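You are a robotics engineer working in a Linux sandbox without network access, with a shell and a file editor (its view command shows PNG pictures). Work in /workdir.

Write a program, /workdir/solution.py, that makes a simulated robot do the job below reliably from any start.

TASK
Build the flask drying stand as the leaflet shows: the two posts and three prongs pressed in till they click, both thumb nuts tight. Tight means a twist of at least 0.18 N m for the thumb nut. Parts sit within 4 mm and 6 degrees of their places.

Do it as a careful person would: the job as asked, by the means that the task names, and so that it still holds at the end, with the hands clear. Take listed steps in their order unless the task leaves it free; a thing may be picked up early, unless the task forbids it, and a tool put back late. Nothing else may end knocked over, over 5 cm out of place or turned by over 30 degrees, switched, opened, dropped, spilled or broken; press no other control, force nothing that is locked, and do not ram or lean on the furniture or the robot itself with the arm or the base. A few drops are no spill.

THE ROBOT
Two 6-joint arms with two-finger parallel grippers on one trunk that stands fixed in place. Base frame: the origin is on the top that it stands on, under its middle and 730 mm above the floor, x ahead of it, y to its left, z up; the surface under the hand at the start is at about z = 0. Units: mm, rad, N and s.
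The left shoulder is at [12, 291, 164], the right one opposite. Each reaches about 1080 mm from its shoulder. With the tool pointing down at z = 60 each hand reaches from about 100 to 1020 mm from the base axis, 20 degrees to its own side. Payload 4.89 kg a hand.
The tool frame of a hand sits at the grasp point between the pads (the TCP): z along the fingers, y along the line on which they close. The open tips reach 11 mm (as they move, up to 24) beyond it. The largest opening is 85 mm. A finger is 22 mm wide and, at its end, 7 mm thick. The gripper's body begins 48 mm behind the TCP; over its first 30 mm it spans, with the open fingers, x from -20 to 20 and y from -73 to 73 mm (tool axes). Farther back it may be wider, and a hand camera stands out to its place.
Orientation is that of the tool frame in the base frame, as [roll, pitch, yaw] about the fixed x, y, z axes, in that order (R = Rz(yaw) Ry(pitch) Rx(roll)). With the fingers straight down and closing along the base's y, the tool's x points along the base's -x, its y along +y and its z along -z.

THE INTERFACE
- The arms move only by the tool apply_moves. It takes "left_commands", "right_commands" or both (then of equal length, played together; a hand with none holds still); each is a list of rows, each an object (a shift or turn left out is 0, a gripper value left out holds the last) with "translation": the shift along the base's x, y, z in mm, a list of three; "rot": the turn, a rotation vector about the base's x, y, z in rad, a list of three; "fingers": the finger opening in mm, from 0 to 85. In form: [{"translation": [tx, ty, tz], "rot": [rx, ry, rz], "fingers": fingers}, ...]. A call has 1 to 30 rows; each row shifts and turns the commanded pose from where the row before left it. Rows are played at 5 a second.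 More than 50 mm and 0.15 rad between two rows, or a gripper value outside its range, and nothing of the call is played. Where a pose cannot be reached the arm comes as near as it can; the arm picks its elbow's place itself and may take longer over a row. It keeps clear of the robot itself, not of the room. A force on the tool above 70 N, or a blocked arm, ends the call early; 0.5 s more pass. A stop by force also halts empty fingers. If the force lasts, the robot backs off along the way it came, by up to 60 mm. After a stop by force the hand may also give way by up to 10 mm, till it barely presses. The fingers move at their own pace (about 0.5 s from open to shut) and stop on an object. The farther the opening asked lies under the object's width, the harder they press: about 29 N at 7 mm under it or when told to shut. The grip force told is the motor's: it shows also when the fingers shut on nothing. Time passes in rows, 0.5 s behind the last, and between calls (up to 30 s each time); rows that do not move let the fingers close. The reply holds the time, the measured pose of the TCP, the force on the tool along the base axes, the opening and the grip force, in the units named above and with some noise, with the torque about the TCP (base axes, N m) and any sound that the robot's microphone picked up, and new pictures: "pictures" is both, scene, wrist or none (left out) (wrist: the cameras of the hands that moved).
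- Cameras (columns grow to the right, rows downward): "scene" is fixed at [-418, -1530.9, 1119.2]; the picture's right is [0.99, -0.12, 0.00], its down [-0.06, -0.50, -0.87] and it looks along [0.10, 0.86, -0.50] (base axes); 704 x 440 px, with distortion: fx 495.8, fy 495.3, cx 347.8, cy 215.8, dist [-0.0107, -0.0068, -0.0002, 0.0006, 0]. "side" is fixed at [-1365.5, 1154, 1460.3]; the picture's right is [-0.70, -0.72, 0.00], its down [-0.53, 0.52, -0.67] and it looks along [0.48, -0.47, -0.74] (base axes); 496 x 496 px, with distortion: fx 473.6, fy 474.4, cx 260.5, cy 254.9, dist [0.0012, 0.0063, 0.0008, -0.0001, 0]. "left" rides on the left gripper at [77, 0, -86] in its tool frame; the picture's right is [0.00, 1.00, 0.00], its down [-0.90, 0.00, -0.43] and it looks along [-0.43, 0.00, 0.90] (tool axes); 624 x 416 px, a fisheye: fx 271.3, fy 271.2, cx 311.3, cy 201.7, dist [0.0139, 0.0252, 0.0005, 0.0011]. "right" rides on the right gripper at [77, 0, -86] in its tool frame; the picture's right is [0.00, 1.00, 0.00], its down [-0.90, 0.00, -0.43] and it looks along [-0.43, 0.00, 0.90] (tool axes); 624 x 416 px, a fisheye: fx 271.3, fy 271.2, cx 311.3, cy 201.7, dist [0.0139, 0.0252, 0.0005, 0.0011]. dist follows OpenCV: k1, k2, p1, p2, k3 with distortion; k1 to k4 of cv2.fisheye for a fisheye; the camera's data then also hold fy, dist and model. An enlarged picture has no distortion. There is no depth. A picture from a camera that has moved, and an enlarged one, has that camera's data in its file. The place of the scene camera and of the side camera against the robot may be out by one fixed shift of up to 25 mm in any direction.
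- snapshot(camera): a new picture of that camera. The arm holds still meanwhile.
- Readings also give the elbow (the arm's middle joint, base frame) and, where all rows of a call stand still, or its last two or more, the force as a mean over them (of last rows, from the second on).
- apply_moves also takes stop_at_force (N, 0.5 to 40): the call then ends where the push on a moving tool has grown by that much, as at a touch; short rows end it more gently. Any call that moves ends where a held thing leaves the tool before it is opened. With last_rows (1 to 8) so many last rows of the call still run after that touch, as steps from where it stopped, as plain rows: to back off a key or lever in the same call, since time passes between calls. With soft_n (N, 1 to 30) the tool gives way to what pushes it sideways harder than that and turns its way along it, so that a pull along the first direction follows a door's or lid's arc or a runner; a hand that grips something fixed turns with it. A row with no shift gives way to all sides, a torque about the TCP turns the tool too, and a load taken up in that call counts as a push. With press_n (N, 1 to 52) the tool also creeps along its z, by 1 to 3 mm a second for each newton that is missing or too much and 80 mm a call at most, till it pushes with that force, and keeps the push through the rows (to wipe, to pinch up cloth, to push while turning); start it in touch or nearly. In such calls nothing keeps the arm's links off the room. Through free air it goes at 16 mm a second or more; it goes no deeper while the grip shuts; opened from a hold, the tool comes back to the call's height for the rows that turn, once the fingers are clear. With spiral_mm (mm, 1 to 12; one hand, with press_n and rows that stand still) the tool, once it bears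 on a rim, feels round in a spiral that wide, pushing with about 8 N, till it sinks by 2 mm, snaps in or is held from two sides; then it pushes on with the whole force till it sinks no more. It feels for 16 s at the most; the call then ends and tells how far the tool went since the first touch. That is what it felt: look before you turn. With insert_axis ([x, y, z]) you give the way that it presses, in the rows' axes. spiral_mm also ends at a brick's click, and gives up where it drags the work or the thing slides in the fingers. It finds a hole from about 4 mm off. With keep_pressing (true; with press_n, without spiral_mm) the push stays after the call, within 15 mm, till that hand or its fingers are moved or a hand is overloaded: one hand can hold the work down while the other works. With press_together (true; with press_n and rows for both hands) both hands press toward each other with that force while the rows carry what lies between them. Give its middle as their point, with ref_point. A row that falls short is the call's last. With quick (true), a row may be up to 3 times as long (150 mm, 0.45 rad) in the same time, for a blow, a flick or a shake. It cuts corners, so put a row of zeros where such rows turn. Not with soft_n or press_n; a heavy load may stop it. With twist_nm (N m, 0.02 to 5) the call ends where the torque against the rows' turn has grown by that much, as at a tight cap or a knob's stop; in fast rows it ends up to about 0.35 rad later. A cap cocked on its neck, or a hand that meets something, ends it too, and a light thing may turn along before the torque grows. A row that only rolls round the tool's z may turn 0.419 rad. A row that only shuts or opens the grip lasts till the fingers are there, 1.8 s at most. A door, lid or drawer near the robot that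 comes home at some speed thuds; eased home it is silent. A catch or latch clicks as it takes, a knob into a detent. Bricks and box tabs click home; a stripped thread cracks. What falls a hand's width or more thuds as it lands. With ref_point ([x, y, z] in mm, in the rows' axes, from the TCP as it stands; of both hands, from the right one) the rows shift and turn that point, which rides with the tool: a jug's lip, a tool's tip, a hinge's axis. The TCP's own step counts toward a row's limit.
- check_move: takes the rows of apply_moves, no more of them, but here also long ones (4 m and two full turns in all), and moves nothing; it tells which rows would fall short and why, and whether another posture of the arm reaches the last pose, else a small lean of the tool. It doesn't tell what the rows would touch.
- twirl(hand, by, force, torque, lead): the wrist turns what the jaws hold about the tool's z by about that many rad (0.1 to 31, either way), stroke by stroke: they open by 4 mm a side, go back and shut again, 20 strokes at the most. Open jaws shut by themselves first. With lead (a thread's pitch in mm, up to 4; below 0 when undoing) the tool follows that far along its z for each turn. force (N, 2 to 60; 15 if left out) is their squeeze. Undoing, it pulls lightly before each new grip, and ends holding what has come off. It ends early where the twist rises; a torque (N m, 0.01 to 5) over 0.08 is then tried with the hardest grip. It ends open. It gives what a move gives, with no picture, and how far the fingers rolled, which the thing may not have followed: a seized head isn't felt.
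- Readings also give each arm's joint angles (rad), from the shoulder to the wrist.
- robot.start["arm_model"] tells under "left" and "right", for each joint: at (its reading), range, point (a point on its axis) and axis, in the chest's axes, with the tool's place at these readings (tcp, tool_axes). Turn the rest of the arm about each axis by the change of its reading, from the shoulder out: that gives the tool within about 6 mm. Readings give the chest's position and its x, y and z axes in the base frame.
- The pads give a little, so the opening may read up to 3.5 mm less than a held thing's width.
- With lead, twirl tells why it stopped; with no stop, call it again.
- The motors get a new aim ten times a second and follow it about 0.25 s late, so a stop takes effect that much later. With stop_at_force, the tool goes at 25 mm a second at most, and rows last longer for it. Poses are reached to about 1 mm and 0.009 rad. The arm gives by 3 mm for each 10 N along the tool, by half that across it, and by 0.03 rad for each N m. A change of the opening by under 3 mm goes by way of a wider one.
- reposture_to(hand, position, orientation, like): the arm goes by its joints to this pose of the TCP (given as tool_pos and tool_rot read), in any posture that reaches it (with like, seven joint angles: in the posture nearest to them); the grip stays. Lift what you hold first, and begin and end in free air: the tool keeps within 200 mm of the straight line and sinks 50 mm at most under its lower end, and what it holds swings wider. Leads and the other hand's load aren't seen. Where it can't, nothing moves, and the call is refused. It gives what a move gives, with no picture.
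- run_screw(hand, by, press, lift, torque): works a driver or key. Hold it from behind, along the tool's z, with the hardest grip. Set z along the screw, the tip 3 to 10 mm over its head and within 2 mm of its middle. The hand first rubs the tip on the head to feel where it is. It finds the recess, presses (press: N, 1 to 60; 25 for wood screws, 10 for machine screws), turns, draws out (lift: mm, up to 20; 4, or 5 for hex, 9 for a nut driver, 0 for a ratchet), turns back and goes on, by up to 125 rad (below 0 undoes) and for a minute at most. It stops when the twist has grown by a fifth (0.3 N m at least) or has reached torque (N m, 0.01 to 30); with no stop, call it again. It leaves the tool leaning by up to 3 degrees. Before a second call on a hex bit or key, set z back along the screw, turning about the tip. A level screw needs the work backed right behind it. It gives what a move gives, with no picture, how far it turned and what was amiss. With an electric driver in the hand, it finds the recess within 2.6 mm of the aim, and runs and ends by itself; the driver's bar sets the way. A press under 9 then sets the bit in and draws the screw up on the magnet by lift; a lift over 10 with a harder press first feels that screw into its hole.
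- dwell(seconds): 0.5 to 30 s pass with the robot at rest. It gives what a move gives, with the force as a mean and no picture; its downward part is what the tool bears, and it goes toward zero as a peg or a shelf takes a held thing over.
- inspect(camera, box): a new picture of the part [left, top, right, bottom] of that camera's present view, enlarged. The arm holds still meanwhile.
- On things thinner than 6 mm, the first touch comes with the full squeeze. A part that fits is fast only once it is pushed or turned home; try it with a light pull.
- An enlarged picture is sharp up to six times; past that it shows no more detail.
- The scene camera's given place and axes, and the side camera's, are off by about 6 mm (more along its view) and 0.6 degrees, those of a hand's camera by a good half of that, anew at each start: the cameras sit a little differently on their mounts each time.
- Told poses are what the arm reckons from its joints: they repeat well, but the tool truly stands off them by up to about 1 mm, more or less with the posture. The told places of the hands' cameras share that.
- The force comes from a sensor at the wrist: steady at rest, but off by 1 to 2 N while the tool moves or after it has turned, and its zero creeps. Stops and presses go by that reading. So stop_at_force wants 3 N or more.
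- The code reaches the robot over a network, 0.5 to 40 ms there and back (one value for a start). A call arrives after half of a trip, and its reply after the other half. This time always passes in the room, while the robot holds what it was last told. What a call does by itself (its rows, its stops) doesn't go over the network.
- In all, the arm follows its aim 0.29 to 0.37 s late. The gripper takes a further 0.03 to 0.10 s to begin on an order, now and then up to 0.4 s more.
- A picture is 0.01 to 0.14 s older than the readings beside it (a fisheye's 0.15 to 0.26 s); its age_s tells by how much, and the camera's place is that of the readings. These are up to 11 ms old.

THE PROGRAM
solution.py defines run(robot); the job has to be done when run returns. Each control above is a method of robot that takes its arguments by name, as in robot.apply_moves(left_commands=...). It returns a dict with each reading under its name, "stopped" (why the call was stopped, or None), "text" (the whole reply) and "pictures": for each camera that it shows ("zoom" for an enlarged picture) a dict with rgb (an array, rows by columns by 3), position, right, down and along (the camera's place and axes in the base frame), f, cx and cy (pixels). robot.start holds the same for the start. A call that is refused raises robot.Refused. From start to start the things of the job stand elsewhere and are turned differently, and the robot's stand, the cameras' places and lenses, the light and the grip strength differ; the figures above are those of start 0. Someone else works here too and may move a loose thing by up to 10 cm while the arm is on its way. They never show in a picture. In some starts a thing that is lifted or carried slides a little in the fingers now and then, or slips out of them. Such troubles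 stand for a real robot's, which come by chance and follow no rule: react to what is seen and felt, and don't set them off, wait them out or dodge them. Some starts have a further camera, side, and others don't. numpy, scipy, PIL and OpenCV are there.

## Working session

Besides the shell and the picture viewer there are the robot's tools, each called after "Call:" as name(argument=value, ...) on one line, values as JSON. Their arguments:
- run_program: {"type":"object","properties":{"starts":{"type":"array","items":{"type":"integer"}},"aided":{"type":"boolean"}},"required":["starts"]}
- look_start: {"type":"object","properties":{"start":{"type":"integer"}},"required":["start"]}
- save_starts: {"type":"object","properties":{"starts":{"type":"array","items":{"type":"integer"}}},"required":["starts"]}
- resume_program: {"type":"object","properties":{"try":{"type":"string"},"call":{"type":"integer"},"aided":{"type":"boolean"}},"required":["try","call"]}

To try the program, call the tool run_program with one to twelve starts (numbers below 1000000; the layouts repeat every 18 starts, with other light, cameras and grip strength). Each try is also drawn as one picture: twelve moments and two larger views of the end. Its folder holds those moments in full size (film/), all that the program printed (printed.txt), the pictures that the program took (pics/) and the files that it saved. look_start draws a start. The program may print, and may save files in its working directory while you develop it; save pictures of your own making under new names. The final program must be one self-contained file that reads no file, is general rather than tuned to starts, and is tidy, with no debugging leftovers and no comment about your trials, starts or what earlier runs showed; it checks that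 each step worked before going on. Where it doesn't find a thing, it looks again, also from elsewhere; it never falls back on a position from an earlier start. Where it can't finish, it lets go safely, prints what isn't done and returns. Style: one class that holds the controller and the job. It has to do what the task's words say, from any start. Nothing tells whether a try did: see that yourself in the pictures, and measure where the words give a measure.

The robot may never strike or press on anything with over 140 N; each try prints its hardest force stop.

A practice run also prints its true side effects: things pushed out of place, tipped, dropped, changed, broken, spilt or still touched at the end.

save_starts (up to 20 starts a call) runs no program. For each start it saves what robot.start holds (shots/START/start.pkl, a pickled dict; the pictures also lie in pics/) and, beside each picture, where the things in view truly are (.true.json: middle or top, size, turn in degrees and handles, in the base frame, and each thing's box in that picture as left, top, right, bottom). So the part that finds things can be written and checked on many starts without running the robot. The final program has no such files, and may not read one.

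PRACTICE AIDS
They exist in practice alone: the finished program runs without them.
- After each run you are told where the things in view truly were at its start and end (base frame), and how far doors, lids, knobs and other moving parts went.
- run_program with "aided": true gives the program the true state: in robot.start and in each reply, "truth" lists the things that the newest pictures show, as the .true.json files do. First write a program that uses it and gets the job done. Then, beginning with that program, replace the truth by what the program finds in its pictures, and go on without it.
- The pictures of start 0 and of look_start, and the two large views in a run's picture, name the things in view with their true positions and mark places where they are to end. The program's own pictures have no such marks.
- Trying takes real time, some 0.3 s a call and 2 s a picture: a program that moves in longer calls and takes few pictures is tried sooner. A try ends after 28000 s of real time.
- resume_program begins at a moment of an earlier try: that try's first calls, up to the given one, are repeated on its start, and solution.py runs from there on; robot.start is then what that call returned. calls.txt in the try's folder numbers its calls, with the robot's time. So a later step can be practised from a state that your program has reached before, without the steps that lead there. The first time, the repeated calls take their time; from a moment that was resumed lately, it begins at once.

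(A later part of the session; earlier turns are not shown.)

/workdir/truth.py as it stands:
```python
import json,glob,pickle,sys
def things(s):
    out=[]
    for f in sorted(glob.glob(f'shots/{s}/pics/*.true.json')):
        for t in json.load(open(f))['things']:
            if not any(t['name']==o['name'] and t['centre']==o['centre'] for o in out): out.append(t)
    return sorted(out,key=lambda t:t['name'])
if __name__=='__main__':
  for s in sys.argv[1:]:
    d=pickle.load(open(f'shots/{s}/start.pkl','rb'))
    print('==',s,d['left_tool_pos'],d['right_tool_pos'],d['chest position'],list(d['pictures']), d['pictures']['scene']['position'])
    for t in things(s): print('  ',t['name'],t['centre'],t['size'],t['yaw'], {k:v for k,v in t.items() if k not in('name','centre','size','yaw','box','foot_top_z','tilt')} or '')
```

```bash
cd /workdir; cat src/g_job.py; cat tq.py tq2.py
```

```text
    # ------------------------------------------------------------ handling

    def holds(self, hand, thing):
        return -4.5 < self.gap(hand) - thing.kind.width < 2.5

    def check_hold(self, hand, thing):
        if not self.holds(hand, thing):
            raise RuntimeError(f'the {thing.name} has left the fingers')

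    def lower(self, hand, depth, force, pace=2.0, up=UP):
        """Goes gently against the way up till the tool has gone that far or meets that force; tells if it met it."""
        count = int(np.clip(np.ceil(depth / pace), 1, 30))
        rows = [row(-up * depth / count)] * count
        return bool(self.call('apply_moves', **{hand + '_commands': rows}, stop_at_force=force)['stopped'])

    def lift(self, hand, height):
        self.must(self.move(hand, shift(*height * approach(self.tool(hand))) @ self.tool(hand), speed=0.4))

    def press(self, hand, force, **options):
        if self.tool(hand)[2, 2] > -0.998:
            options['insert_axis'] = [0, 0, -1]
        self.call('apply_moves', **{hand + '_commands': [row()] * 5}, press_n=force, **options)

    def align(self, hand, pose, point=(0, 0, 0)):
        """Goes to a pose such that this point of the tool frame is as close to its place as the arm's steps allow."""
        self.must(self.move(hand, pose, rest=2, speed=0.6))
        for _ in range(3):
            twist = np.round(rotation_between(self.tool(hand), pose) / (1.15 * TURN_STEP)) * TURN_STEP
            turned = shift(*self.tool(hand)[:3, 3]) @ turn(*twist) @ shift(*-self.tool(hand)[:3, 3]) @ self.tool(hand)
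            travel = np.round((carry(pose, point) - carry(turned, point)) / (1.1 * SHIFT_STEP)) * SHIFT_STEP
            if not (travel[:2].any() or abs(travel[2]) > 1.5 or twist.any()):
                break
            self.must(self.call('apply_moves', **{hand + '_commands': [row(travel, twist), row(), row()]})['stopped'])

    def pick(self, thing, seat):
        """Grips a thing such that it can go onto this seat; tells whether there was a way."""
        for _ in range(4):
            for hand in HANDS:
                self.rise(hand)
            self.find(thing)
            stance = self.plan(thing, seat)
            if stance is None:
                return False
            hand, planned = stance.hand, self.pose_of(thing)
            self.follow(stance.ways)
            self.set_gap(hand, stance.gap)
            if self.is_there(hand, thing, stance.grip, planned):
                self.must(self.move(hand, self.pose_of(thing) @ inverse(planned) @ stance.above, rest=2, speed=0.6))
                if self.is_there(hand, thing, stance.grip, planned):
                    self.grasp(hand, thing, self.pose_of(thing) @ stance.grip, stance.hover)
                    return True
        raise RuntimeError(f'the {thing.name} is not where it was seen')

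    def is_there(self, hand, thing, grip, planned):
        """Looks whether a thing still lies as planned, with room for the hand round it."""
        view = self.snapshot(hand)
        if self.share_in_sight(thing, view) > 0.3 and not self.track(thing, view) and not thing.confirmed:
            gone = thing.carrier == 'holder' and not self.track(self.things['holder'], view)
            self.lose(self.things['holder'] if gone else thing)
            return False
        self.watch(view, self.things.get(thing.carrier, thing))
        pose = self.pose_of(thing)
        if thing.kind.turns > 4 and abs(pose[2, 2]) > 0.9:
            self.put(thing, shift(*(pose - planned)[:3, 3]) @ planned, thing.carrier)
        stance = apart(thing.kind, self.pose_of(thing), planned) < 15 and self.taking(hand, thing, grip)
        if stance and stance.gap < self.gap(hand) - 4:
            self.set_gap(hand, stance.gap)
        return bool(stance)

    def grasp(self, hand, thing, contact, hover):
        """Comes down round a thing, grips it and, unless it is on its seat already, lifts it clear."""
        seated, aside = thing.carrier == 'base', self.way_out(thing)
        up, gap, thing.confirmed = approach(contact), self.gap(hand), False
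        self.align(hand, shift(*hover * up) @ contact)
        if self.lower(hand, (self.tool(hand) - contact)[:3, 3] @ up, 7, 4, up):
            self.lift(hand, hover)
            raise RuntimeError(f'the fingers met something on the way down to the {thing.name}')
        self.set_gap(hand, 0)
        if not self.holds(hand, thing):
            self.set_gap(hand, gap)
            self.lift(hand, hover)
            raise RuntimeError(f'the fingers did not close on the {thing.name}')
        self.put(thing, self.pose_of(thing), hand)
        thing.pose[1, 3] -= carry(thing.pose, thing.kind.spots[0])[1]
        if not seated:
            if aside[:3, 3].any():
                self.must(self.move(hand, shift(z=2) @ aside @ self.tool(hand), speed=0.3))
            self.must(self.move(hand, shift(z=hover) @ self.tool(hand), speed=0.4))
            self.rise(hand)

    def measure_in_hand(self, hand, thing, view):
        """Measures how a thing sits between the pads, also if it has slid or swivelled; tells whether it shows."""
        self.check_hold(hand, thing)
        pose, pads = self.pose_of(thing), self.tool(hand) @ shift(z=18)
        guesses = [shift(z=-slide) @ pose for slide in (0, 7, 14, 21, 28)]
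        guesses += [pads @ turn(y=way * angle) @ inverse(pads) @ pose
                    for angle, way in product((0.1, 0.2, 0.3, 0.45, 0.6), (-1, 1))]
        least, quality = 0.55, 0.0
        for guess in guesses:
            fit = self.fit(thing, [view], guess, HELD, frame=self.tool(hand))
            if fit.quality > least:
                self.put(thing, fit.pose, hand)
            quality = max(quality, fit.quality)
            least = max(0.7, quality + 0.1)
            if quality > 0.8:
                break
        return quality > 0.48

    def measure_base(self, hand, view):
        """Measures the base afresh, from elsewhere if the held thing hides too much of it."""
        base, here, posture = self.things['base'], self.tool(hand), self.joints(hand)

        def shows(view):
            return self.share_in_sight(base, view) > 0.3 and self.track(base, view)

        if shows(view):
            return
        for aside in (shift(y=85), shift(y=-85), shift(x=-90), shift(x=90)):
            if self.slack(hand, straight(here, here @ aside)).min() >= 0:
                self.must(self.move(hand, here @ aside, rest=2))
                found = shows(self.snapshot(hand))
                self.must(self.move(hand, here))
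                if found:
                    return
        if not any(map(shows, self.tour(hand, self.views_over(hand, base.pose[:3, 3], [360], [40]), 3))):
            self.lose(base)
            raise RuntimeError('the base is not where it was seen')
        if not self.reach(hand, [posture]):
            raise RuntimeError('found no way back from above the base')

    def carry_to(self, hand, thing, seat):
        """Carries the held thing to high above a seat; gives the stance for setting it down, or None."""
        stances = self.settings(hand, thing, inverse(thing.pose), seat, self.joints(hand)[5])
        return next((stance for stance in stances[:4] if self.reach(hand, stance.postures)), None)

    def bring(self, hand, thing):
        """Brings the held part to just above its seat; tells whether it is held such that this could be done."""
        base, seat = self.things['base'], SEATS[thing.name]
        for _ in range(3):
            stance = self.carry_to(hand, thing, base.pose @ seat)
            if stance is None:
                return False
            view = self.snapshot(hand)
            if not self.measure_in_hand(hand, thing, view):
                return False
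            self.measure_base(hand, view)
            contact = base.pose @ seat @ stance.spin @ inverse(thing.pose)
            travel, twist = (contact - stance.contact)[:3, 3], rotation_between(contact, stance.contact)
            if length(travel) < 35 and length(twist) < 0.1:
                break
        else:
            raise RuntimeError(f'the {thing.name} and its seat keep moving')
        for height in (12, 6):
            above = shift(z=thing.kind.lead_in + height) @ base.pose @ seat @ stance.spin
            self.align(hand, above @ inverse(thing.pose), thing.pose[:3, 3])
            if height > 6:
                view = self.snapshot(hand)
                self.measure_in_hand(hand, thing, view)
                if self.share_in_sight(base, view) > 0.3:
                    self.track(base, view)
        return True

    def insert(self, hand, thing):
        """Lowers the held thing onto its seat, feeling for the way in if it catches, and presses it home."""
        seat = self.things['base'].pose @ SEATS[thing.name]
        level = seat[2, 3] + THREAD * (thing.kind is KINDS['nut'])
        before = min(self.catches, len(self.pegs_in()))

        def missing():
            return self.pose_of(thing)[2, 3] - level

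        def home():
            return self.catches > before if thing.name in IN_HOLDER else missing() < 2.5

        def push_in():
            self.lower(hand, missing() + 3, 4.5)
            self.check_hold(hand, thing)
            self.press(hand, thing.kind.push)

        push_in()
        if not home():
            self.press(hand, max(8, thing.kind.push), spiral_mm=4)
            push_in()
        if not (self.holds(hand, thing) and home()):
            self.lift(hand, thing.kind.lead_in + 12 - missing())
            thing.misfits += 1
            if thing.misfits % 2 == 0 and self.holds(hand, thing):
                self.shift_aside(thing)
                self.lose(thing)
            raise RuntimeError(f'the {thing.name} did not go home')
        yaw, step = rotation_between(seat, self.pose_of(thing))[2], 2 * np.pi / thing.kind.turns
        self.put(thing, seat @ turn(z=round(yaw / step) * step), 'base')

    def let_go(self, hand, thing):
        self.set_gap(hand, thing.kind.width + OPENING)
        top = carry(self.pose_of(thing), thing.kind.corners)[:, 2].max()
        self.lift(hand, max(20, top + 10 - self.lowest(self.tool(hand), self.gap(hand))))

    def set_down(self, hand, thing):
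        """Lowers the held thing till it rests on something, and lets go."""
        self.lower(hand, self.lowest(self.tool(hand), self.gap(hand)) + 3, 4.5, pace=4)
        self.put(thing, laid_flat(thing.kind, self.pose_of(thing)))
        self.let_go(hand, thing)

    def shift_aside(self, thing):
        """Puts a thing down on a free place of the table, where it can be gripped better."""
        for place in self.places_for(thing):
            if thing.carrier in HANDS or self.pick(thing, place):
                hand = thing.carrier
                stance = self.carry_to(hand, thing, shift(z=6) @ place)
                if stance:
                    self.must(self.move(hand, shift(z=100) @ stance.contact, rest=2))
                    thing.pose = thing.pose @ inverse(stance.spin)
                    return self.set_down(hand, thing)
        push = thing.carrier is None and self.plan_push(thing)
        if not push:
            raise RuntimeError(f'found no way to handle the {thing.name}')
        return self.nudge(thing, push)

    def nudge(self, thing, push):
        """Pushes a thing out of a tight corner with the shut finger tips."""
        hand, back = push.hand, -push.start[:3, 2]
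        thing.nudges.append(push)
        self.follow(push.ways)
        self.set_gap(hand, 0)
        self.align(hand, shift(*40 * back) @ push.start)
        if not self.lower(hand, (self.tool(hand) - push.start)[:3, 3] @ back, 5, 3, back):
            self.lower(hand, push.stroke, 7, 4, -push.way)
            self.must(self.move(hand, shift(*-2 * push.way) @ self.tool(hand)))
            thing.pose = shift(*push.drift) @ thing.pose
        self.lose(thing)
        self.must(self.move(hand, self.drawn_back(self.tool(hand), 0)))

    # ------------------------------------------------------------ the thumb nuts

    def roll(self, hand, angle, before=(), pace=0.4, sink=0.0, **options):
        """Plays these rows, then turns the hand clockwise seen from above; gives the stop and the torque at rest."""
        count = max(1, int(np.ceil(abs(angle) / pace)))
        rows = [*before, *[row((0, 0, -sink / count), (0, 0, -angle / count))] * count, row(), row(), row()]
        reply = self.call('apply_moves', **{hand + '_commands': rows}, **options)
        return reply['stopped'], reply[hand + '_wrist_torque'][2]

    def room_to_roll(self, hand, nut, way, most=STROKE):
        """How far the hand can roll this way round the nut."""
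        angle = 0.0
        while angle < most and self.slack(hand, self.tool(hand) @ turn(z=way * (angle + 0.25)), nut.name)[0] > -2:
            angle += 0.2
        return angle

    def twist_home(self, hand, nut, idle):
        """Twists a gripped nut on in small steps and opens; tells whether it has borne the twist of a tight nut.

        The sensor's zero drifts as the wrist rolls, so it is read with open fingers before (idle) and after.
        """
        room, angles, torques = self.room_to_roll(hand, nut, 1, 1.6), [0.0], [idle]
        while room - angles[-1] > 0.05 and torques[-1] - idle < TWIST_AIM - 0.02:
            angle = min(room - angles[-1], np.clip((TWIST_AIM - torques[-1] + idle) / 0.6, 0.06, 0.3))
            stopped, torque = self.roll(hand, angle, pace=0.08)
            self.must(stopped)
            angles.append(angles[-1] + angle)
            torques.append(torque)
        _, after = self.roll(hand, 0, [{'fingers': nut.kind.width + 10}])
        return max(torques - np.interp(angles, [0, angles[-1]], [idle, after])) > TIGHT

    def tighten(self, hand, nut):
        """Runs the gripped nut down its stud stroke by stroke and twists it tight; ends with the fingers open."""
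        place = carry(self.pose_of(nut), [0, 0, finger_reach(nut.kind.width) + 5])
        stopped, _ = self.roll(hand, self.room_to_roll(hand, nut, 1), twist_nm=0.15)
        for _ in range(40):
            self.must(self.roll(hand, -self.room_to_roll(hand, nut, -1), [{'fingers': nut.kind.width + 10}])[0])
            mend = np.round((place - self.tool(hand)[:3, 3]) / (1.1 * SHIFT_STEP)) * SHIFT_STEP
            grip = [row(mend), row(), {'fingers': 0}]
            if stopped:
                idle = self.readings[hand + '_wrist_torque'][2]
                self.must(self.roll(hand, 0, grip, sink=SHIFT_STEP)[0])
                if self.holds(hand, nut) and self.twist_home(hand, nut, idle):
                    return
                stopped = None
            else:
                stopped, _ = self.roll(hand, self.room_to_roll(hand, nut, 1), grip, sink=SHIFT_STEP, twist_nm=0.15)
            if self.gap(hand) < nut.kind.width - 4.5:
                self.lose(nut)
                raise RuntimeError(f'the {nut.name} is off its stud')
        raise RuntimeError(f'the {nut.name} did not come tight')

    # ------------------------------------------------------------ the job

    def push_home(self, thing):
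        """Presses on top of a part with the shut finger tips; tells whether it stands as low as it should."""
        first, pose = self.hand_at_work(), self.pose_of(thing)
        top = carry(pose, [0, 0, thing.kind.corners[:, 2].max() + finger_reach(0)])
        self.rise(first)
        yaw = np.arctan2(-self.tool(first)[1, 0], -self.tool(first)[0, 0])
        for hand, spin in product((first, other_hand(first)), (0, 1, -1, 2, -2, 3)):
            contact = shift(*top) @ turn(z=yaw + spin) @ DOWN
            postures = joints_for(hand, straight(contact, shift(z=max(20, 232 - top[2])) @ contact))
            if self.rooms(hand, postures, 0, handled=thing.name).min() > 0 and self.reach(hand, postures):
                self.set_gap(hand, 0)
                self.align(hand, shift(z=10) @ contact)
                self.lower(hand, 13, 4.5)
                self.press(hand, 12)
                height = self.tool(hand)[2, 3] - top[2]
                self.lift(hand, 20)
                self.set_gap(hand, thing.kind.width + OPENING)
                return abs(height) < 3
        raise RuntimeError(f'found no way to press on the {thing.name}')

    def pegs_in(self):
        return [name for name in IN_HOLDER if self.things[name].carrier == 'base']

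    def mend_catches(self):
        """Presses the pegs home again while a catch that was heard to pop out has not snapped back in."""
        for name in reversed(self.pegs_in()):
            if self.catches < len(self.pegs_in()):
                cap = self.things[name.replace('post', 'nut')]
                self.push_home(cap if cap.carrier == 'base' else self.things[name])
        return True

    def install(self, thing):
        """One go at a part: takes it, brings it to its seat, fixes it there and looks; tells whether it is in."""
        base, seat = self.things['base'], SEATS[thing.name]
        self.find(base)
        if thing.carrier not in HANDS and not self.pick(thing, base.pose @ seat):
            if thing.carrier != 'base':
                self.shift_aside(thing)
            return False
        hand = thing.carrier
        if length((self.pose_of(thing) - base.pose @ seat)[:3, 3]) > 10 and not self.bring(hand, thing):
            self.shift_aside(thing)
            return False
        self.insert(hand, thing)
        if thing.kind is KINDS['nut']:
            self.tighten(hand, thing)
        self.let_go(hand, thing)
        if thing.kind is KINDS['nut'] and not self.push_home(thing):
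            raise RuntimeError(f'the {thing.name} is not down on the shelf')
        self.rise(hand)
        view = self.snapshot(hand)
        if self.share_in_sight(base, view) > 0.3:
            self.refit(base, view)
        if not self.sits(thing, view):
            self.lose(thing)
            raise RuntimeError(f'the {thing.name} does not show on its seat')
        thing.done = True
        return True

    def recover(self):
        """Notes what has left the fingers; opens empty hands and takes them up."""
        for hand in HANDS:
            thing = self.held_by(hand)
            if thing and not self.holds(hand, thing):
                self.lose(thing)
            if self.held_by(hand) is None:
                if self.readings[hand + '_finger_force'] > 2:
                    self.set_gap(hand, min(85, self.gap(hand) + OPENING))
                self.rise(hand)

    def persist(self, step, *arguments):
        """Tries a step, with a fresh start after each setback; tells whether it has worked."""
        for _ in range(ATTEMPTS):
            try:
                self.recover()
                if step(*arguments):
                    return True
            except (RuntimeError, ValueError, self.robot.Refused) as setback:
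                print(f'Setback: {setback}')
        return False

    def stand_back(self):
        """Puts down what a hand still holds, and takes the arm clear of the stand."""
        for hand in (hand for hand in HANDS if self.held_by(hand)):
            try:
                self.shift_aside(self.held_by(hand))
            except RuntimeError:
                if self.held_by(hand) and self.holds(hand, self.held_by(hand)):
                    self.set_down(hand, self.held_by(hand))
        hand = self.hand_at_work()
        self.rise(hand)
        any(self.reach(hand, [parked]) for parked in PARKINGS[3::4])
        return True

    def look_round(self):
        """Finds the things on the table and calibrates both hand cameras."""
        for hand in HANDS:
            self.must(self.move(hand, shift(z=430 - self.tool(hand)[2, 3]) @ self.tool(hand)))
        self.search(*[self.things[name] for name in NAMES[:3]])
        for hand in sorted(set(HANDS) - self.calibrated, key=lambda hand: hand != self.hand_at_work()):
            self.calibrate(hand)
        self.search(*self.things.values())
        return True

    def build(self):
        if self.persist(self.look_round):
            for name in SEATS:
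                if not (self.persist(self.install, self.things[name]) and self.persist(self.mend_catches)):
                    break
        self.persist(self.stand_back)
        left = [name for name in SEATS if not self.things[name].done]
        left += ['a catch that was heard to pop out'] * (self.catches < len(self.pegs_in()))
        print('Not done: ' + ', '.join(left) if left else 'The stand is built.')


def run(robot):
    StandBuilder(robot).build()
# tq.py RUN : final twist borne by each nut, clicks heard
import sys,glob,re
for d in sorted(glob.glob('runs/%s_start*'%sys.argv[1])):
    L=open(d+'/log.txt').read().split('\n'); out=[]; inside=False; tz=[]
    for l in L:
        if '> tighten' in l: inside=True; tz=[]
        elif inside and re.match(r' *#\d+ t',l) and len(l)-len(l.lstrip())>=2: tz.append(float(re.search(r'Tz (\S+)',l).group(1)))
        elif inside and len(l)-len(l.lstrip())<2: inside=False; out.append('%.2f(%d)'%(tz[-2]-tz[-1],len(tz)))
    t='\n'.join(L); print(d[5:],out,'snap',t.count('snap ') or t.count('snap')-t.count('snapshot'),'pop',t.count('pop'),set(re.findall('HEARD (.*)',t)) if len(sys.argv)>2 else '')
# tq2.py RUNS : torque series of each twist_home
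import sys,glob,re
for r in sys.argv[1:]:
  for d in sorted(glob.glob('runs/%s_start*'%r)):
    L=open(d+'/log.txt').read().split('\n'); inside=False
    for l in L:
        if '> tighten' in l: inside=True; rows=[]
        elif inside and re.match(r' *#\d+ t',l) and len(l)-len(l.lstrip())>=2: rows.append((float(re.search(r'Tz (\S+)',l).group(1)),float(re.search(r' g (\S+)',l).group(1)),'twist_nm' in l))
        elif inside and len(l)-len(l.lstrip())<2:
            inside=False; segs=[]; i=0
            for i,(t,g,tw) in enumerate(rows):
                if g>35 and i+2<len(rows) and not rows[i+1][2] and rows[i+1][1]<30:
                    j=i+1
                    while j<len(rows) and rows[j][1]<35: j+=1
                    segs.append('[%d| %s |%s]'%(100*t,' '.join('%d'%round(100*x[0]) for x in rows[i+1:j]),'%d'%round(100*rows[j][0]) if j<len(rows) else ''))
            print(d[-2:],' '.join(segs[-3:]))
```

```bash
cd /workdir; python3 tq2.py 026 | cut -c1-250 | tail -60; cat runs/026_start121/printed.txt
```

```text
11 [4| 4 36 |3]
11 [5| 5 29 40 |2]
12 [-2| -1 17 17 20 24 33 |2]
12 [-1| 0 22 37 |1]
13 [2| 5 20 28 31 |0]
13 [3| 6 39 |4]
14 [-2| -2 18 14 32 |1]
14 [-4| -3 16 24 |-5]
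15 [1| 1 19 25 17 48 |0]
15 [-1| 1 13 17 35 |0]
16 [-2| -4 29 |-3]
16 [-4| -4 19 39 |-2]
17 [6| 7 30 23 10 18 4 10 -12 |-9]
17 [3| 1 19 28 18 7 19 5 15 10 |-8]
18 [-1| -1 16 27 |-1]
18 [-1| -3 3 24 21 23 19 16 17 19 11 13 |1]
19 [-4| -3 23 38 |0]
19 [-2| -4 13 6 19 28 |0]
20 [0| 1 22 25 18 18 43 |-1]
20 [0| 4 28 |-1]
22 [-3| -2 18 15 34 |-2]
22 [-1| -3 13 28 |0]
Setback: a move ended early: stopped in row 3 (left hand): the held thing left the tool; the commanded pose is now the measured one
Setback: the shelf is nowhere to be seen
Setback: the shelf is nowhere to be seen
Setback: the shelf is nowhere to be seen
Setback: the shelf is nowhere to be seen
Setback: the shelf is nowhere to be seen
Setback: the shelf is nowhere to be seen
Setback: the shelf is nowhere to be seen
Setback: the shelf is nowhere to be seen
Setback: the shelf is nowhere to be seen
Setback: the shelf is nowhere to be seen
Setback: the shelf is nowhere to be seen
Setback: the shelf is nowhere to be seen
Setback: the shelf is nowhere to be seen
Not done: shelf, nut 1, nut 2, prong 1, prong 2, prong 3
```

```bash
cd /workdir; grep -n "TIGHT\|TWIST_AIM\|ATTEMPTS" src/b_parts.py src/a_geom.py src/c_motion.py; cat src/b_parts.py
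```

```text
src/b_parts.py:180:TIGHT, TWIST_AIM = 0.21, 0.3            # N m: what a nut must have borne, and what is aimed at
src/b_parts.py:181:ATTEMPTS = 14                           # goes at one step


# ---------------------------------------------------------------- the things of the job
#
# Each kind has its origin under its middle, z up as it stands in the finished stand.
# blocks: its bulk. turns: its symmetry about z. width, spots: where the pads take it.
# lead_in: how far above its seat it meets the stand. push: the force that seats it.
# held: its outlines as seen in the hand. looks: how it shows from above when it stands
# upright, lies on its side (its -x upward) or stands on its head.

UPRIGHT, LYING, UPSIDE_DOWN = 1, 0, -1


def attitude(pose):
    return round(0.7 * pose[2, 2])


def points(xs, ys, zs):
    return np.array(list(product(xs, ys, zs)), float)


def joined(*groups):
    return np.vstack(groups)


def look(probes, around, edges=(), leans=(), sway=(0.01, 0.01)):
    """probes: groups of points that show a colour; around: the same for what lies beside the thing.

    edges: convex outlines, each with the cue that tells its inside from its outside.
    leans: turns about x and y in which it may come to rest on other things; sway: its scatter about these.
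    """
    return SimpleNamespace(probes=probes, around=around, edges=list(edges), leans=[(0, 0), *leans], sway=sway)


def kind(blocks, looks, held=(), turns=1, **handling):
    corners = np.vstack([rim(x, y, z, a, b, corner) for x, y, low, high, a, b, corner in blocks for z in (low, high)])
    return SimpleNamespace(blocks=blocks, looks=looks, held=list(held or looks[UPRIGHT].edges), turns=turns,
                           corners=corners, middle=(corners.min(axis=0) + corners.max(axis=0)) / 2, **handling)


def beside(colour, half_x, half_y, z):
    """Probes along the four sides of a level rectangle."""
    shares = np.array([-0.6, 0, 0.6])
    return [(colour, joined(points(half_x * shares, [-half_y, half_y], [z]),
                            points([-half_x, half_x], half_y * shares, [z])))]


SQUARE_SOCKETS = ((-100, 45), (100, 45))
ROUND_SOCKETS = ((-95, -36), (-30, -36), (35, -36))
RING = (97, -36)
PLATE_TOP, SHELF_TOP = 24.0, 159.0
PLATE_LEANS = dict(leans=[(0, 0.22), (0, 0.44), (0.4, 0)], sway=(0.2, 0.15))
PLATE_SPOTS = [(x, 0, 5) for x in (0, -15, 15, -30, 30, -45, 45, -60, 60, -75, 75)]
CUP_WALL = joined(rim(0, 0, 0.5, 24), rim(0, 0, 69.6, 24))
CUP_MOUTH = rim(0, 0, 69.6, 21)
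KNURL = joined(rim(0, 0, 5, 13.7), rim(0, 0, 17.4, 13.7))
HUB = joined(rim(0, 0, 0, 7.7), rim(0, 0, 5, 7.7))
STUD = joined(rim(0, 0, 125, 2.9), rim(0, 0, 144.5, 2.9), rim(0, 0, 146, 2))
PRONG_TIP = joined(rim(0, 0, 102, 6.5), *[rim(0, 0, 124.5 + 4 * np.sin(angle), 2.5 + 4 * np.cos(angle))
                                          for angle in np.linspace(0, np.pi / 2, 5)])
COLLAR = joined(rim(0, 0, 12.7, 7.7), rim(0, 0, 24, 7.7), rim(0, 0, 25, 6.7))
ROD = joined(rim(0, 0, 25, 4), rim(0, 0, 102, 4))
LEAFLET_FACE = shift(y=-95.5) @ turn(x=-0.468)
LEAFLET_EDGES = [(carry(LEAFLET_FACE, points([-210, 210], [0], [0.5, 297])), 'cool')]
LEAFLET_STEPS = [0, 5, 11, 18, 28, 42, 60, 80, 100, 125, 150, 175, 200, 230, 266]

KINDS = {
    'leaflet': kind(
        [block(0, low / 4, 0, high, 211, 96.5 - low / 4) for low, high in zip(LEAFLET_STEPS, LEAFLET_STEPS[1:])],
        {UPRIGHT: look(
            [('pale', carry(LEAFLET_FACE, points(xs, [0], zs)))
             for xs, zs in ((range(-190, 60, 38), [10]), ([-200], [30, 70, 110]), ([200], [30, 70, 110]),
                            (range(-150, 151, 50), [70, 110, 150]))]
            + [('deep', carry(LEAFLET_FACE, points([98, 118, 138, 158], [0], [26, 40])))],
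            [('wood', points(range(-190, 191, 38), [-108], [0]))]
            + [('wood', points([x], [-98, -90, -82], [0])) for x in (-226, 226)])}),
    'base': kind(
        [block(0, 0, 0, PLATE_TOP, 130, 75, 3), block(*RING, 0, 33, 28)]
        + [block(x, y, 0, 52, 11.2, 11.2, 5) for x, y in SQUARE_SOCKETS]
        + [block(x, y, 0, 40, 8.9) for x, y in ROUND_SOCKETS],
        {UPRIGHT: look(
            [('pale', joined(points([-65, -20, 20, 65], [8, 35, 66], [24]), points([-121, 121], [8], [24]),
                             points([-120, -62, 2, 60], [-67], [24]))),
             ('dark', joined([(x, y, 42.0) for x, y in SQUARE_SOCKETS], [(x, y, 33.0) for x, y in ROUND_SOCKETS]))],
            beside('wood', 144.5, 89.5, 10),
            [(joined(*[rim(x, y, z, 11.15, 11.15, 5) for z in (24, 52)]), 'dark') for x, y in SQUARE_SOCKETS]
            + [(joined(rim(x, y, 24, 8.9), rim(x, y, 38.3, 8.9), rim(x, y, 39.8, 7.9)), 'dark')
               for x, y in ROUND_SOCKETS]
            + [(joined(rim(*RING, 24, 28), rim(*RING, 33, 28)), 'dark'),
               (joined(*[rim(0, 0, z, 130, 75, 2) for z in (1, 23.5)]), 'cool')])}),
    'holder': kind(
        [block(0, 0, 0, 19, 125, 25)],
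        {UPRIGHT: look([], [('not green', joined(*[rim(x, 0, 122, 24)[::6] for x in (0, 50, 100)]))])}),
    'grid': kind(
        [block(0, 0, 0, 10, 91, 28)],
        {UPRIGHT: look(
            [('green', joined(points([-65, 0, 65], [-19, 19], [10]), points([-87, -32, 32, 87], [-24, 24], [10])))],
            beside('not green', 100.5, 37.5, 5),
            [(joined(rim(0, 0, 0, 91, 28), rim(0, 0, 10, 91, 28)), 'green')]
            + [(rim(x, 0, 10, 9.45), 'gap in green') for x in (-65, 0, 65)], **PLATE_LEANS)},
        turns=2, width=56, spots=PLATE_SPOTS, lead_in=16, push=6),
    'shelf': kind(
        [block(0, 0, 0, 10, 118, 28)],
        {UPRIGHT: look(
            [('pale', joined(points([-111, -88, 88, 111], [-20, 20], [10]), points([-44, 0, 44], [-24, 24], [10])))],
            beside('wood', 127.5, 37.5, 5),
            [(rim(0, 0, 10, 118, 28), 'white')] + [(rim(x, 0, 9.8, 3.5), 'gap in white') for x in (-100, 100)]
            + [(rim(12.5 * k, 0, 10, 1.9, 20.8), 'gap in white') for k in (-6, -3, 0, 3, 6)], **PLATE_LEANS)},
        turns=2, width=56, spots=PLATE_SPOTS, lead_in=21, push=6),
    'cup': kind(
        [block(0, 0, 0, 70, 24)],
        {UPRIGHT: look(
            [('blue', rim(0, 0, 68, 20)[::4]), ('deep', points([-10, 10], [-10, 10], [50, 66]))],
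            beside('not blue', 38.5, 38.5, 10),
            [(rim(0, 0, 69.6, 24), 'blue'), (CUP_MOUTH, 'gap in white')]),
         LYING: look(
            [('blue', points([0], [-19, 0, 19], [5, 35, 65]))],
            [('not blue', joined(points([0], [-32, 32], [10, 35, 60]), points([0], [-15, 15], [-12, 82])))],
            [(CUP_WALL, 'blue'), (CUP_MOUTH, 'gap in white')], [(0, 0.35), (0, -0.35)], (0.01, 0.15)),
         UPSIDE_DOWN: look(
            [('blue', joined(rim(0, 0, 2, 20)[::4], (0, 0, 2)))],
            beside('not blue', 38.5, 38.5, 60),
            [(CUP_WALL, 'blue')])},
        [(rim(0, 0, 69.6, 24), 'blue'), (CUP_MOUTH, 'gap in white'), (CUP_WALL, 'blue')],
        turns=12, width=48, spots=[(0, 0, 60), (0, 0, 40)], lead_in=9, push=6),
    'nut': kind(
        [block(0, 0, 0, 18, 14)],
        {UPRIGHT: look(
            [('black', joined(rim(0, 0, 11, 10)[::6], (0, 0, 11)))],
            beside('not black', 24, 24, 9),
            [(KNURL, 'knob')]),
         LYING: look(
            [('black', joined(points([0], [-11, 0, 11], [8, 15]), points([0], [-4, 4], [2])))],
            [('not black', joined(points([0], [-20, 20], [5, 14]), points([0], [-9, 0, 9], [-6, 24])))],
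            [(KNURL, 'knob'), (HUB, 'knob')]),
         UPSIDE_DOWN: look(
            [('black', joined(rim(0, 0, 11, 10)[::6], (0, 0, 11)))],
            beside('not black', 24, 24, 9),
            [(KNURL, 'knob'), (HUB, 'knob'), (rim(0, 0, 0, 3.4), 'hole')])},
        turns=12, width=28, spots=[(0, 0, 10)], lead_in=5, push=5),
    'post': kind(
        [block(0, 0, 0, 125, 7, 7, 1), block(0, 0, 125, 146, 3)],
        {UPRIGHT: look(
            [('steel', joined(points([-4, 4], [-4, 4], [125]), (0, 0, 132)))],
            beside('wood', 17, 17, 125),
            [(rim(0, 0, 125, 7, 7, 1), 'cool'), (np.maximum(STUD, [-3, -3, 131]), None)],
            [(0, 0.3), (0.3, 0)], (0.12, 0.12)),
         LYING: look(
            [('steel', points([-7], [-3, 3], [6, 35, 63, 90, 119])), ('steel', points([0], [0], [131, 136, 141]))],
            [('wood', joined(points([-3], [-16, 16], [15, 45, 75, 105]), points([0], [-9, 9], [135, 143]),
                             points([0], [-3, 3], [-9])))],
            [(points([-7], [-6.8, 6.8], [0.2, 124.8]), 'steel'), (STUD * [0.75, 0.75, 1], 'steel')],
            [(0, 0.21), (0, -0.21)], (0.04, 0.12))},
        [(rim(0, 0, 125, 7, 7, 1), None), (STUD, None), (joined(rim(0, 0, 0, 7, 7, 1), rim(0, 0, 125, 7, 7, 1)), None)],
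        turns=4, width=14, spots=[(0, 0, 110), (0, 0, 85), (0, 0, 60), (0, 0, 20)], lead_in=28, push=12),
    'prong': kind(
        [block(0, 0, 0, 102, 4), block(0, 0, 12.7, 25, 7.7), block(0, 0, 102, 128.5, 6.5)],
        {UPRIGHT: look(
            [('green', points([0], [0], [110, 116, 122])), ('dark', rim(0, 0, 20, 5)[::8])],
            [('not green', rim(0, 0, 116, 24)[::6])],
            [(PRONG_TIP, 'green'), (COLLAR, 'dark')], [(0, 0.28)], (0.12, 0.12)),
         LYING: look(
            [('green', points([0], [-3, 3], [107, 115, 123])), ('dark', points([0], [-3, 3], [16, 22])),
             ('steel', points([0], [0], range(35, 96, 15)))],
            [],
            [(PRONG_TIP, 'green'), (COLLAR, 'dark'), (ROD, None)], [(0, 0.2), (0, -0.2)], (0.01, 0.12))},
        [(PRONG_TIP, None), (COLLAR, None), (ROD, None)],
        turns=12, width=13.5, spots=[(0, 0, 122), (0, 0, 130), (0, 0, 18)], lead_in=13, push=10),
}

IN_HOLDER = {'post 1': shift(-100, 0, 5), 'post 2': shift(-50, 0, 5),
             'prong 1': shift(0, 0, 6), 'prong 2': shift(50, 0, 6), 'prong 3': shift(100, 0, 6)}
NAMES = ['leaflet', 'base', 'holder', 'grid', 'shelf', 'cup', 'nut 1', 'nut 2'] + list(IN_HOLDER)
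SEATS = {'grid': shift(-30, -36, PLATE_TOP), 'cup': shift(*RING, PLATE_TOP),
         'post 1': shift(-100, 45, PLATE_TOP), 'post 2': shift(100, 45, PLATE_TOP), 'shelf': shift(0, 45, 149),
         'nut 1': shift(-100, 45, SHELF_TOP), 'nut 2': shift(100, 45, SHELF_TOP),
         'prong 1': shift(-95, -36, 27), 'prong 2': shift(-30, -36, 27), 'prong 3': shift(35, -36, 27)}
THREAD = 6.4                            # height above the shelf at which a nut meets its thread
STROKE = 2.6                            # longest roll of the wrist in one stroke
TIGHT, TWIST_AIM = 0.21, 0.3            # N m: what a nut must have borne, and what is aimed at
ATTEMPTS = 14                           # goes at one step
SHIFT_STEP, TURN_STEP = 1.05, 0.0087    # the least steps that the arm makes
OPENING, NARROW_OPENING = 18.0, 8.0     # how much wider than a part the fingers open
TILTS = np.radians(np.arange(-180, 180, 7.5))
LOOKOUTS = [(420, -150, 180), (400, -150, -90), (450, -400, -150), (330, -50, 90), (200, 200, 180), (400, -150, 0)]
TABLE = (-220.0, 780.0, -720.0, 840.0)
TRAVEL_FLOOR = 195.0                    # hand and load travel above this height
UNSEEN_ZONES = {'leaflet': [block(600, 0, 0, 270, 190, 430)],
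                'holder': [block(330, y, 0, 155, 100, 170) for y in (-440, 440)]}


def span(blocks):
    """Radius of a ball about a thing's origin that holds all its blocks."""
    return max(np.sqrt((abs(x) + a) ** 2 + (abs(y) + b) ** 2 + high ** 2) for x, y, _, high, a, b, _ in blocks)


def spheres_of(shape, pose):
    """Spheres (x, y, z, radius) that fill a thing at this pose."""
    spheres = []
    for x, y, low, high, half_x, half_y, _ in shape.blocks:
        half = np.array([half_x, half_y, (high - low) / 2])
        radius = half.min()
        axes = [np.linspace(radius - size, size - radius, 1 + int(np.ceil((size - radius) / max(radius, 9))))
                for size in half]
        middles = carry(pose, points(*axes) + [x, y, (low + high) / 2])
        spheres.append(np.c_[middles, np.full(len(middles), radius + 1)])
    return np.vstack(spheres)


def rest(shape, way, lean=(0, 0), height=0.0):
    """A thing's pose in this attitude and lean, its middle over the origin and its lowest point at that height."""
    pose = turn(*lean) @ turn(y=np.arccos(way)) @ shift(*-shape.middle)
    return shift(z=height - carry(pose, shape.corners)[:, 2].min()) @ pose


def heading(shape, pose):
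    """The level frame at a thing's middle, turned as the thing is from its rest."""
    level = pose @ turn(y=-np.arccos(attitude(pose)))
    return shift(*carry(pose, shape.middle)) @ turn(z=np.arctan2(level[1, 0], level[0, 0]))


def laid_flat(shape, pose, level=0.0):
    """The nearest pose in which a thing rests squarely on a surface at this height."""
    return shift(z=level - carry(pose, shape.middle)[2]) @ heading(shape, pose) @ rest(shape, attitude(pose))


def apart(shape, pose, other):
    """How far a thing's corners are apart between two poses, at the most."""
    return length(carry(pose, shape.corners) - carry(other, shape.corners)).max()
```

```bash
cd /workdir; n=$(grep -n "held thing left" runs/026_start121/log.txt | head -1 | cut -d: -f1); echo $n; sed -n "$((n-25)),$((n+70))p" runs/026_start121/log.txt | cut -c1-220; cat dv.py; cat ex.py; cat sh2.py
```

```text
452
     fit base q 0.75 seen 0.55 moved [-0.86  1.88 -0.  ] [-0.  0. -5.] 
     #200 inspect left [298, 3, 539, 244] 
     fit base q 0.20 seen 0.53 moved [-2.91 -2.42  0.02] [ 0. -0. -2.] 
     #201 inspect left [297, 37, 527, 267] 
     fit base q 0.29 seen 0.44 moved [-1.4  -2.53 -0.01] [-0.  0. 15.] 
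     cand base (130,) [(0.94, 386.0, 77.0), (0.71, 403.0, 85.0), (0.68, 384.0, 93.0)]
     #202 inspect left [302, 21, 537, 256] 
     fit base q 0.73 seen 0.54 moved [-1.29  1.33  0.05] [ -0.   0. -24.] 
     #203 inspect left [273, 30, 515, 272] 
     fit base q 0.09 seen 0.41 moved [-2.41  3.49  0.02] [ -0.   0. -19.] 
     #204 inspect left [289, 31, 529, 271] 
     fit base q 0.14 seen 0.53 moved [-1.79  2.21  0.01] [ 0.  0. -6.] 
    < spot False at [384.8  77.5  25.9] yaw -115.9 tilt 0.2 
   < track 0.7502560776512534 at [384.8  77.5  25.9] yaw -115.9 tilt 0.2 
   #205 t260 mv2 l  [426.0, 60.7, 231.7] F [0.3, -1.1, -0.9] Tz -0.05 g 56.0  
  #206 t261 mv3 l  [424.1, 57.7, 206.0] F [-0.2, -0.6, -0.5] Tz -0.06 g 56.0  
  #207 t262 mv3 l  [424.0, 57.7, 205.7] F [0.0, -0.3, -0.9] Tz -0.05 g 56.0  
  #208 snapshot left  
  > measure_in_hand shelf left
   fit shelf q 1.00 seen 0.62 moved [-0.18 -0.13  0.05] [ 1. -0. -0.] 
  < measure_in_hand True at [424.5  58.1 186.8] yaw 64.3 tilt 0.2 inhand [-0.6  -0.23 23.88] pitch -0.1
  > track base
   #209 inspect left [226, 15, 483, 272] 
   fit base q 0.84 seen 0.27 moved [-0.36  0.57  0.01] [-0. -0. -4.] 
  < track True at [384.4  78.1  25.9] yaw -116.2 tilt 0.2 
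  #210 t264 mv3 l  [424.1, 57.7, 200.5] F [-0.1, -0.8, -0.2] Tz -0.04 g 0.0 STOP stopped in row 3 (left hand): the held thing left the tool; the commanded pose is now the measured one 
 < EXC bring RuntimeError('a move ended early: stopped in row 3 (left hand): the held thing left the tool; the commanded pose is now the measured one')
< EXC install RuntimeError('a move ended early: stopped in row 3 (left hand): the held thing left the tool; the commanded pose is now the measured one')
PRINT Setback: a move ended early: stopped in row 3 (left hand): the held thing left the tool; the commanded pose is now the measured one
> lose shelf
#211 t265 mv2 l  [424.1, 57.7, 200.4] F [-0.1, -0.4, -0.1] Tz -0.05 g 18.0  
#212 t266 mv1 l  [423.7, 57.9, 232.1] F [0.2, -0.4, -0.3] Tz -0.06 g 18.0  
> install shelf
 > pick shelf
  #213 t269 mv11 l  [453.0, 29.6, 330.1] F [-0.1, 0.4, -0.5] Tz 0.0 g 18.0  
  #214 t271 mv2 l  [453.0, 29.7, 330.0] F [0.0, 0.1, -0.6] Tz 0.0 g 85.3  
  #215 snapshot left  
  > in_place shelf
   > sits shelf
    #216 inspect left [190, 72, 431, 313] 
    fit shelf q 0.33 seen 0.86 moved [-0.47  2.26  0.87] [  0.  -9. -19.] 
   < sits False
  < in_place False at [424.6  58.1   5.3] yaw 64.3 tilt 0.2 
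  > glimpse shelf 330
   cand shelf (330,) [(0.94, 364.0, 36.0), (0.92, 368.0, 23.0), (0.92, 382.0, 41.0)]
  < glimpse (array([383.,  43.,  79.]), 1)
  > examine shelf
   #217 t274 mv5 l  [418.5, 7.5, 260.5] F [-0.2, 0.1, -0.4] Tz 0.02 g 85.3  
   #218 snapshot left  
   #219 inspect left [185, 40, 442, 297] 
   #220 t278 mv17 l  [347.8, 8.2, 259.5] F [0.0, -0.7, 0.1] Tz -0.07 g 85.3  
   #221 snapshot left  
   #222 inspect left [186, 45, 433, 292] 
   #223 t282 mv15 l  [347.2, 78.6, 260.3] F [-0.4, -2.3, 0.7] Tz -0.18 g 85.3  
   #224 snapshot left  
   #225 inspect left [180, 52, 430, 302] 
   #226 t285 mv14 l  [418.4, 78.6, 260.1] F [-0.8, -3.2, 0.8] Tz -0.26 g 85.3  
   #227 snapshot left  
   #228 inspect left [170, 52, 449, 331] 
   cand shelf (45,) [(0.63, 425.0, 61.0), (0.61, 387.0, 33.0), (0.61, 402.0, 50.0)]
  < examine False at [424.6  58.1   5.3] yaw 64.3 tilt 0.2 
  #229 t293 mv20 l  [385.4, 58.1, 329.4] F [-0.2, -1.3, 0.1] Tz -0.14 g 85.3  
  #230 snapshot left  
  > in_place shelf
   > sits shelf
    #231 inspect left [187, 70, 425, 308] 
    fit shelf q 0.33 seen 0.81 moved [2.2  1.63 0.27] [-2.  8. -5.] 
   < sits False
  < in_place False at [424.6  58.1   5.3] yaw 64.3 tilt 0.2 
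  > glimpse shelf 330
   cand shelf (330,) [(0.82, 397.0, 22.0), (0.82, 384.0, -15.0), (0.81, 453.0, 10.0)]
  < glimpse (array([464.,  -0.,  55.]), 1)
  > examine shelf
   #232 t299 mv20 l  [498.7, -36.0, 259.5] F [-0.3, 0.2, -0.1] Tz 0.01 g 85.3  
   #233 snapshot left  
   #234 inspect left [191, 46, 430, 285] 
   #235 t303 mv17 l  [428.0, -36.3, 260.3] F [0.4, -0.8, -0.3] Tz -0.05 g 85.3  
   #236 snapshot left  
   #237 inspect left [193, 48, 428, 283] 
   #238 t307 mv15 l  [428.5, 35.1, 259.8] F [-0.2, -2.5, 0.7] Tz -0.16 g 85.3  
   #239 snapshot left  
   #240 inspect left [186, 44, 426, 284] 
   #241 t311 mv14 l  [499.1, 35.2, 259.9] F [-0.2, -3.2, 1.0] Tz -0.25 g 85.3  
   #242 snapshot left  
   #243 inspect left [183, 53, 436, 306] 
   cand shelf (45,) [(0.6, 420.0, 35.0), (0.59, 426.0, 43.0), (0.57, 427.0, 41.0)]
  < examine False at [424.6  58.1   5.3] yaw 64.3 tilt 0.2 
  #244 t316 mv5 l  [452.4, 86.0, 330.6] F [0.1, -3.3, 1.4] Tz -0.24 g 85.3  
  #245 snapshot left  
  > in_place shelf
   > sits shelf
    #246 inspect left [185, 63, 414, 292] 
    fit shelf q 0.42 seen 0.88 moved [-0.13  0.96 -0.4 ] [ 12.  -1. -12.] 
   < sits False
  < in_place False at [424.6  58.1   5.3] yaw 64.3 tilt 0.2 
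  > glimpse shelf 330
import pickle,glob,json,sys,re,time,os
os.environ['OMP_NUM_THREADS']='1'; os.environ['OPENBLAS_NUM_THREADS']='1'
import truth
exec(compile(''.join(open(f).read() for f in sorted(glob.glob('/workdir/src/*.py'))),'/workdir/main.py','exec'))
open('/workdir/main.py','w').write(''.join(open(f).read() for f in sorted(glob.glob('/workdir/src/*.py'))))
np.set_printoptions(suppress=True,precision=2,linewidth=200)
def surveys():
    for d in sorted(glob.glob('/workdir/runs/01[34]_*')):
        n=int(d.split('start')[1]); yield n,pickle.load(open(d+'/survey.pkl','rb'))
def builder(readings): return StandBuilder(SimpleNamespace(start=readings))
TN={'leaflet':'drying stand leaflet','base':'drying stand base','holder':'peg holder','grid':'draining grid','shelf':'slotted shelf','cup':'brush cup','nut':'thumb nut','post':'square post','prong':'flask prong'}
def yaw_of(T): return np.degrees(np.arctan2(T[1,0],T[0,0]))
def draw(view,edges,pose,im=None,col=(255,0,255)):
    if im is None: im=np.clip(view.image*130,0,255).astype(np.uint8)[:,:,::-1].copy()
    for c,_ in edges:
        for u in project(view,outline_samples(view,carry(pose,c))[0]):
            if abs(u).max()<5000: cv2.circle(im,(int(u[0]*16),int(u[1]*16)),8,col,-1,cv2.LINE_AA,4)
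    return im
class Run:
    def __init__(r,key):
        r.dir=sorted(glob.glob('/workdir/runs/%s*'%key))[0]; r.states=pickle.load(open(r.dir+'/states.pkl','rb'))
        fs=sorted([f for f in glob.glob(r.dir+'/pics/*.png') if not os.path.basename(f).startswith('000')],key=lambda f:int(os.path.basename(f).split('_')[0]))
        ks=[k for k in sorted(r.states) if 'truth' in r.states[k]]
        r.files=dict(zip(ks,fs))
    def pic(r,n):
        p=json.load(open(r.files[n][:-3]+'json')); p['rgb']=cv2.imread(r.files[n])[:,:,::-1].copy(); return p
    def at(r,n):
        st=r.states[n]; s=builder(st['readings'])
        for k,(p,c) in st['things'].items():
            if k in s.things: s.things[k].pose,s.things[k].carrier=p,c
        for k,t in s.things.items(): t.found=st["flags"][k][0] if "flags" in st else t.pose is not None
        s.mount_error=st['mount']; s.table_colour=dict(st['colour']); s.calibrated={h for h in HANDS if st['mount'][h].any()}
        return s,s.view_from(st['args']['camera'],r.pic(n))
    def truth(r,n):
        return next(r.states[k]['truth'] for k in sorted(r.states,reverse=True) if k<=n and r.states[k]['control']=='snapshot')
def sheet(ims,cols,scale=1,out='/workdir/v/a.png'):
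    H=max(i.shape[0] for i in ims); ims=[np.pad(i,((0,H-i.shape[0]),(0,624-i.shape[1]),(0,0))) for i in ims]
    ims+=[0*ims[0]]*(-len(ims)%cols)
    cv2.imwrite(out,cv2.resize(np.vstack([np.hstack(ims[i:i+cols]) for i in range(0,len(ims),cols)]),None,fx=scale,fy=scale,interpolation=cv2.INTER_AREA))
# ex.py run n... : replay an examine (snapshots n...) offline, verbose
from dv import *
def load(key,ns):
    R=Run(key); views=[R.at(n)[1] for n in ns]; zooms=[R.at(n+1 if R.states.get(n+1,{}).get('control')=='inspect' else n)[1] for n in ns]
    return R,R.at(ns[0])[0],views,zooms
def tilt(P): return np.degrees(np.arccos(np.clip(P[2,2],-1,1)))
if __name__=='__main__':
    R,s,views,zooms=load(sys.argv[1],[int(a) for a in sys.argv[5:]]); th=s.things[sys.argv[2]]; th.pose=shift(float(sys.argv[3]),float(sys.argv[4]))
    lf=s.loose_fit
    def loud(t,v,g):
        f=lf(t,v,g); print('guess',carry(g,t.kind.middle).round(),'t%.0f'%tilt(g),g[:2,2].round(1),'->',carry(f.pose,t.kind.middle).round(1),'t%.0f q%.2f s%.2f e%.2f'%(tilt(f.pose),f.quality,f.seen,f.evidence),'taken' if s.taken(t,f.pose) else ''); return f
    s.loose_fit=loud
    P=s.resting_pose(th,views,zooms); print(P if P is None else (carry(P,th.kind.middle),tilt(P)))
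    print([(t['centre'],t['tilt']) for t in R.truth(int(sys.argv[5])) if t['name']==TN[th.name.split()[0]]])
# sh2.py run n1 n2 ... : montage of pictures (zooms allowed), 312 px tall cells
from dv import *
R=Run(sys.argv[1]); ims=[]
for n in map(int,sys.argv[2:]):
    im=cv2.imread(R.files[n]); k=416/max(im.shape[0],im.shape[1]*416/624); im=cv2.resize(im,None,fx=k,fy=k,interpolation=cv2.INTER_AREA); cv2.putText(im,str(n),(5,20),0,0.7,(0,0,255),2); ims.append(im[:416,:624])
h=[np.pad(i,((0,416-i.shape[0]),(0,0),(0,0))) for i in ims]; rows=[[]]
for i in h:
    if sum(j.shape[1] for j in rows[-1])+i.shape[1]>1700: rows.append([])
    rows[-1].append(i)
rows=[np.hstack(r) for r in rows]; W=max(r.shape[1] for r in rows)
cv2.imwrite('v/a.png',np.vstack([np.pad(r,((0,0),(0,W-r.shape[1]),(0,0))) for r in rows]))
```

```bash
cd /workdir; python3 sh2.py 026_start121 216 219 222 225 228 231 246 
```

```text
(no output)
```

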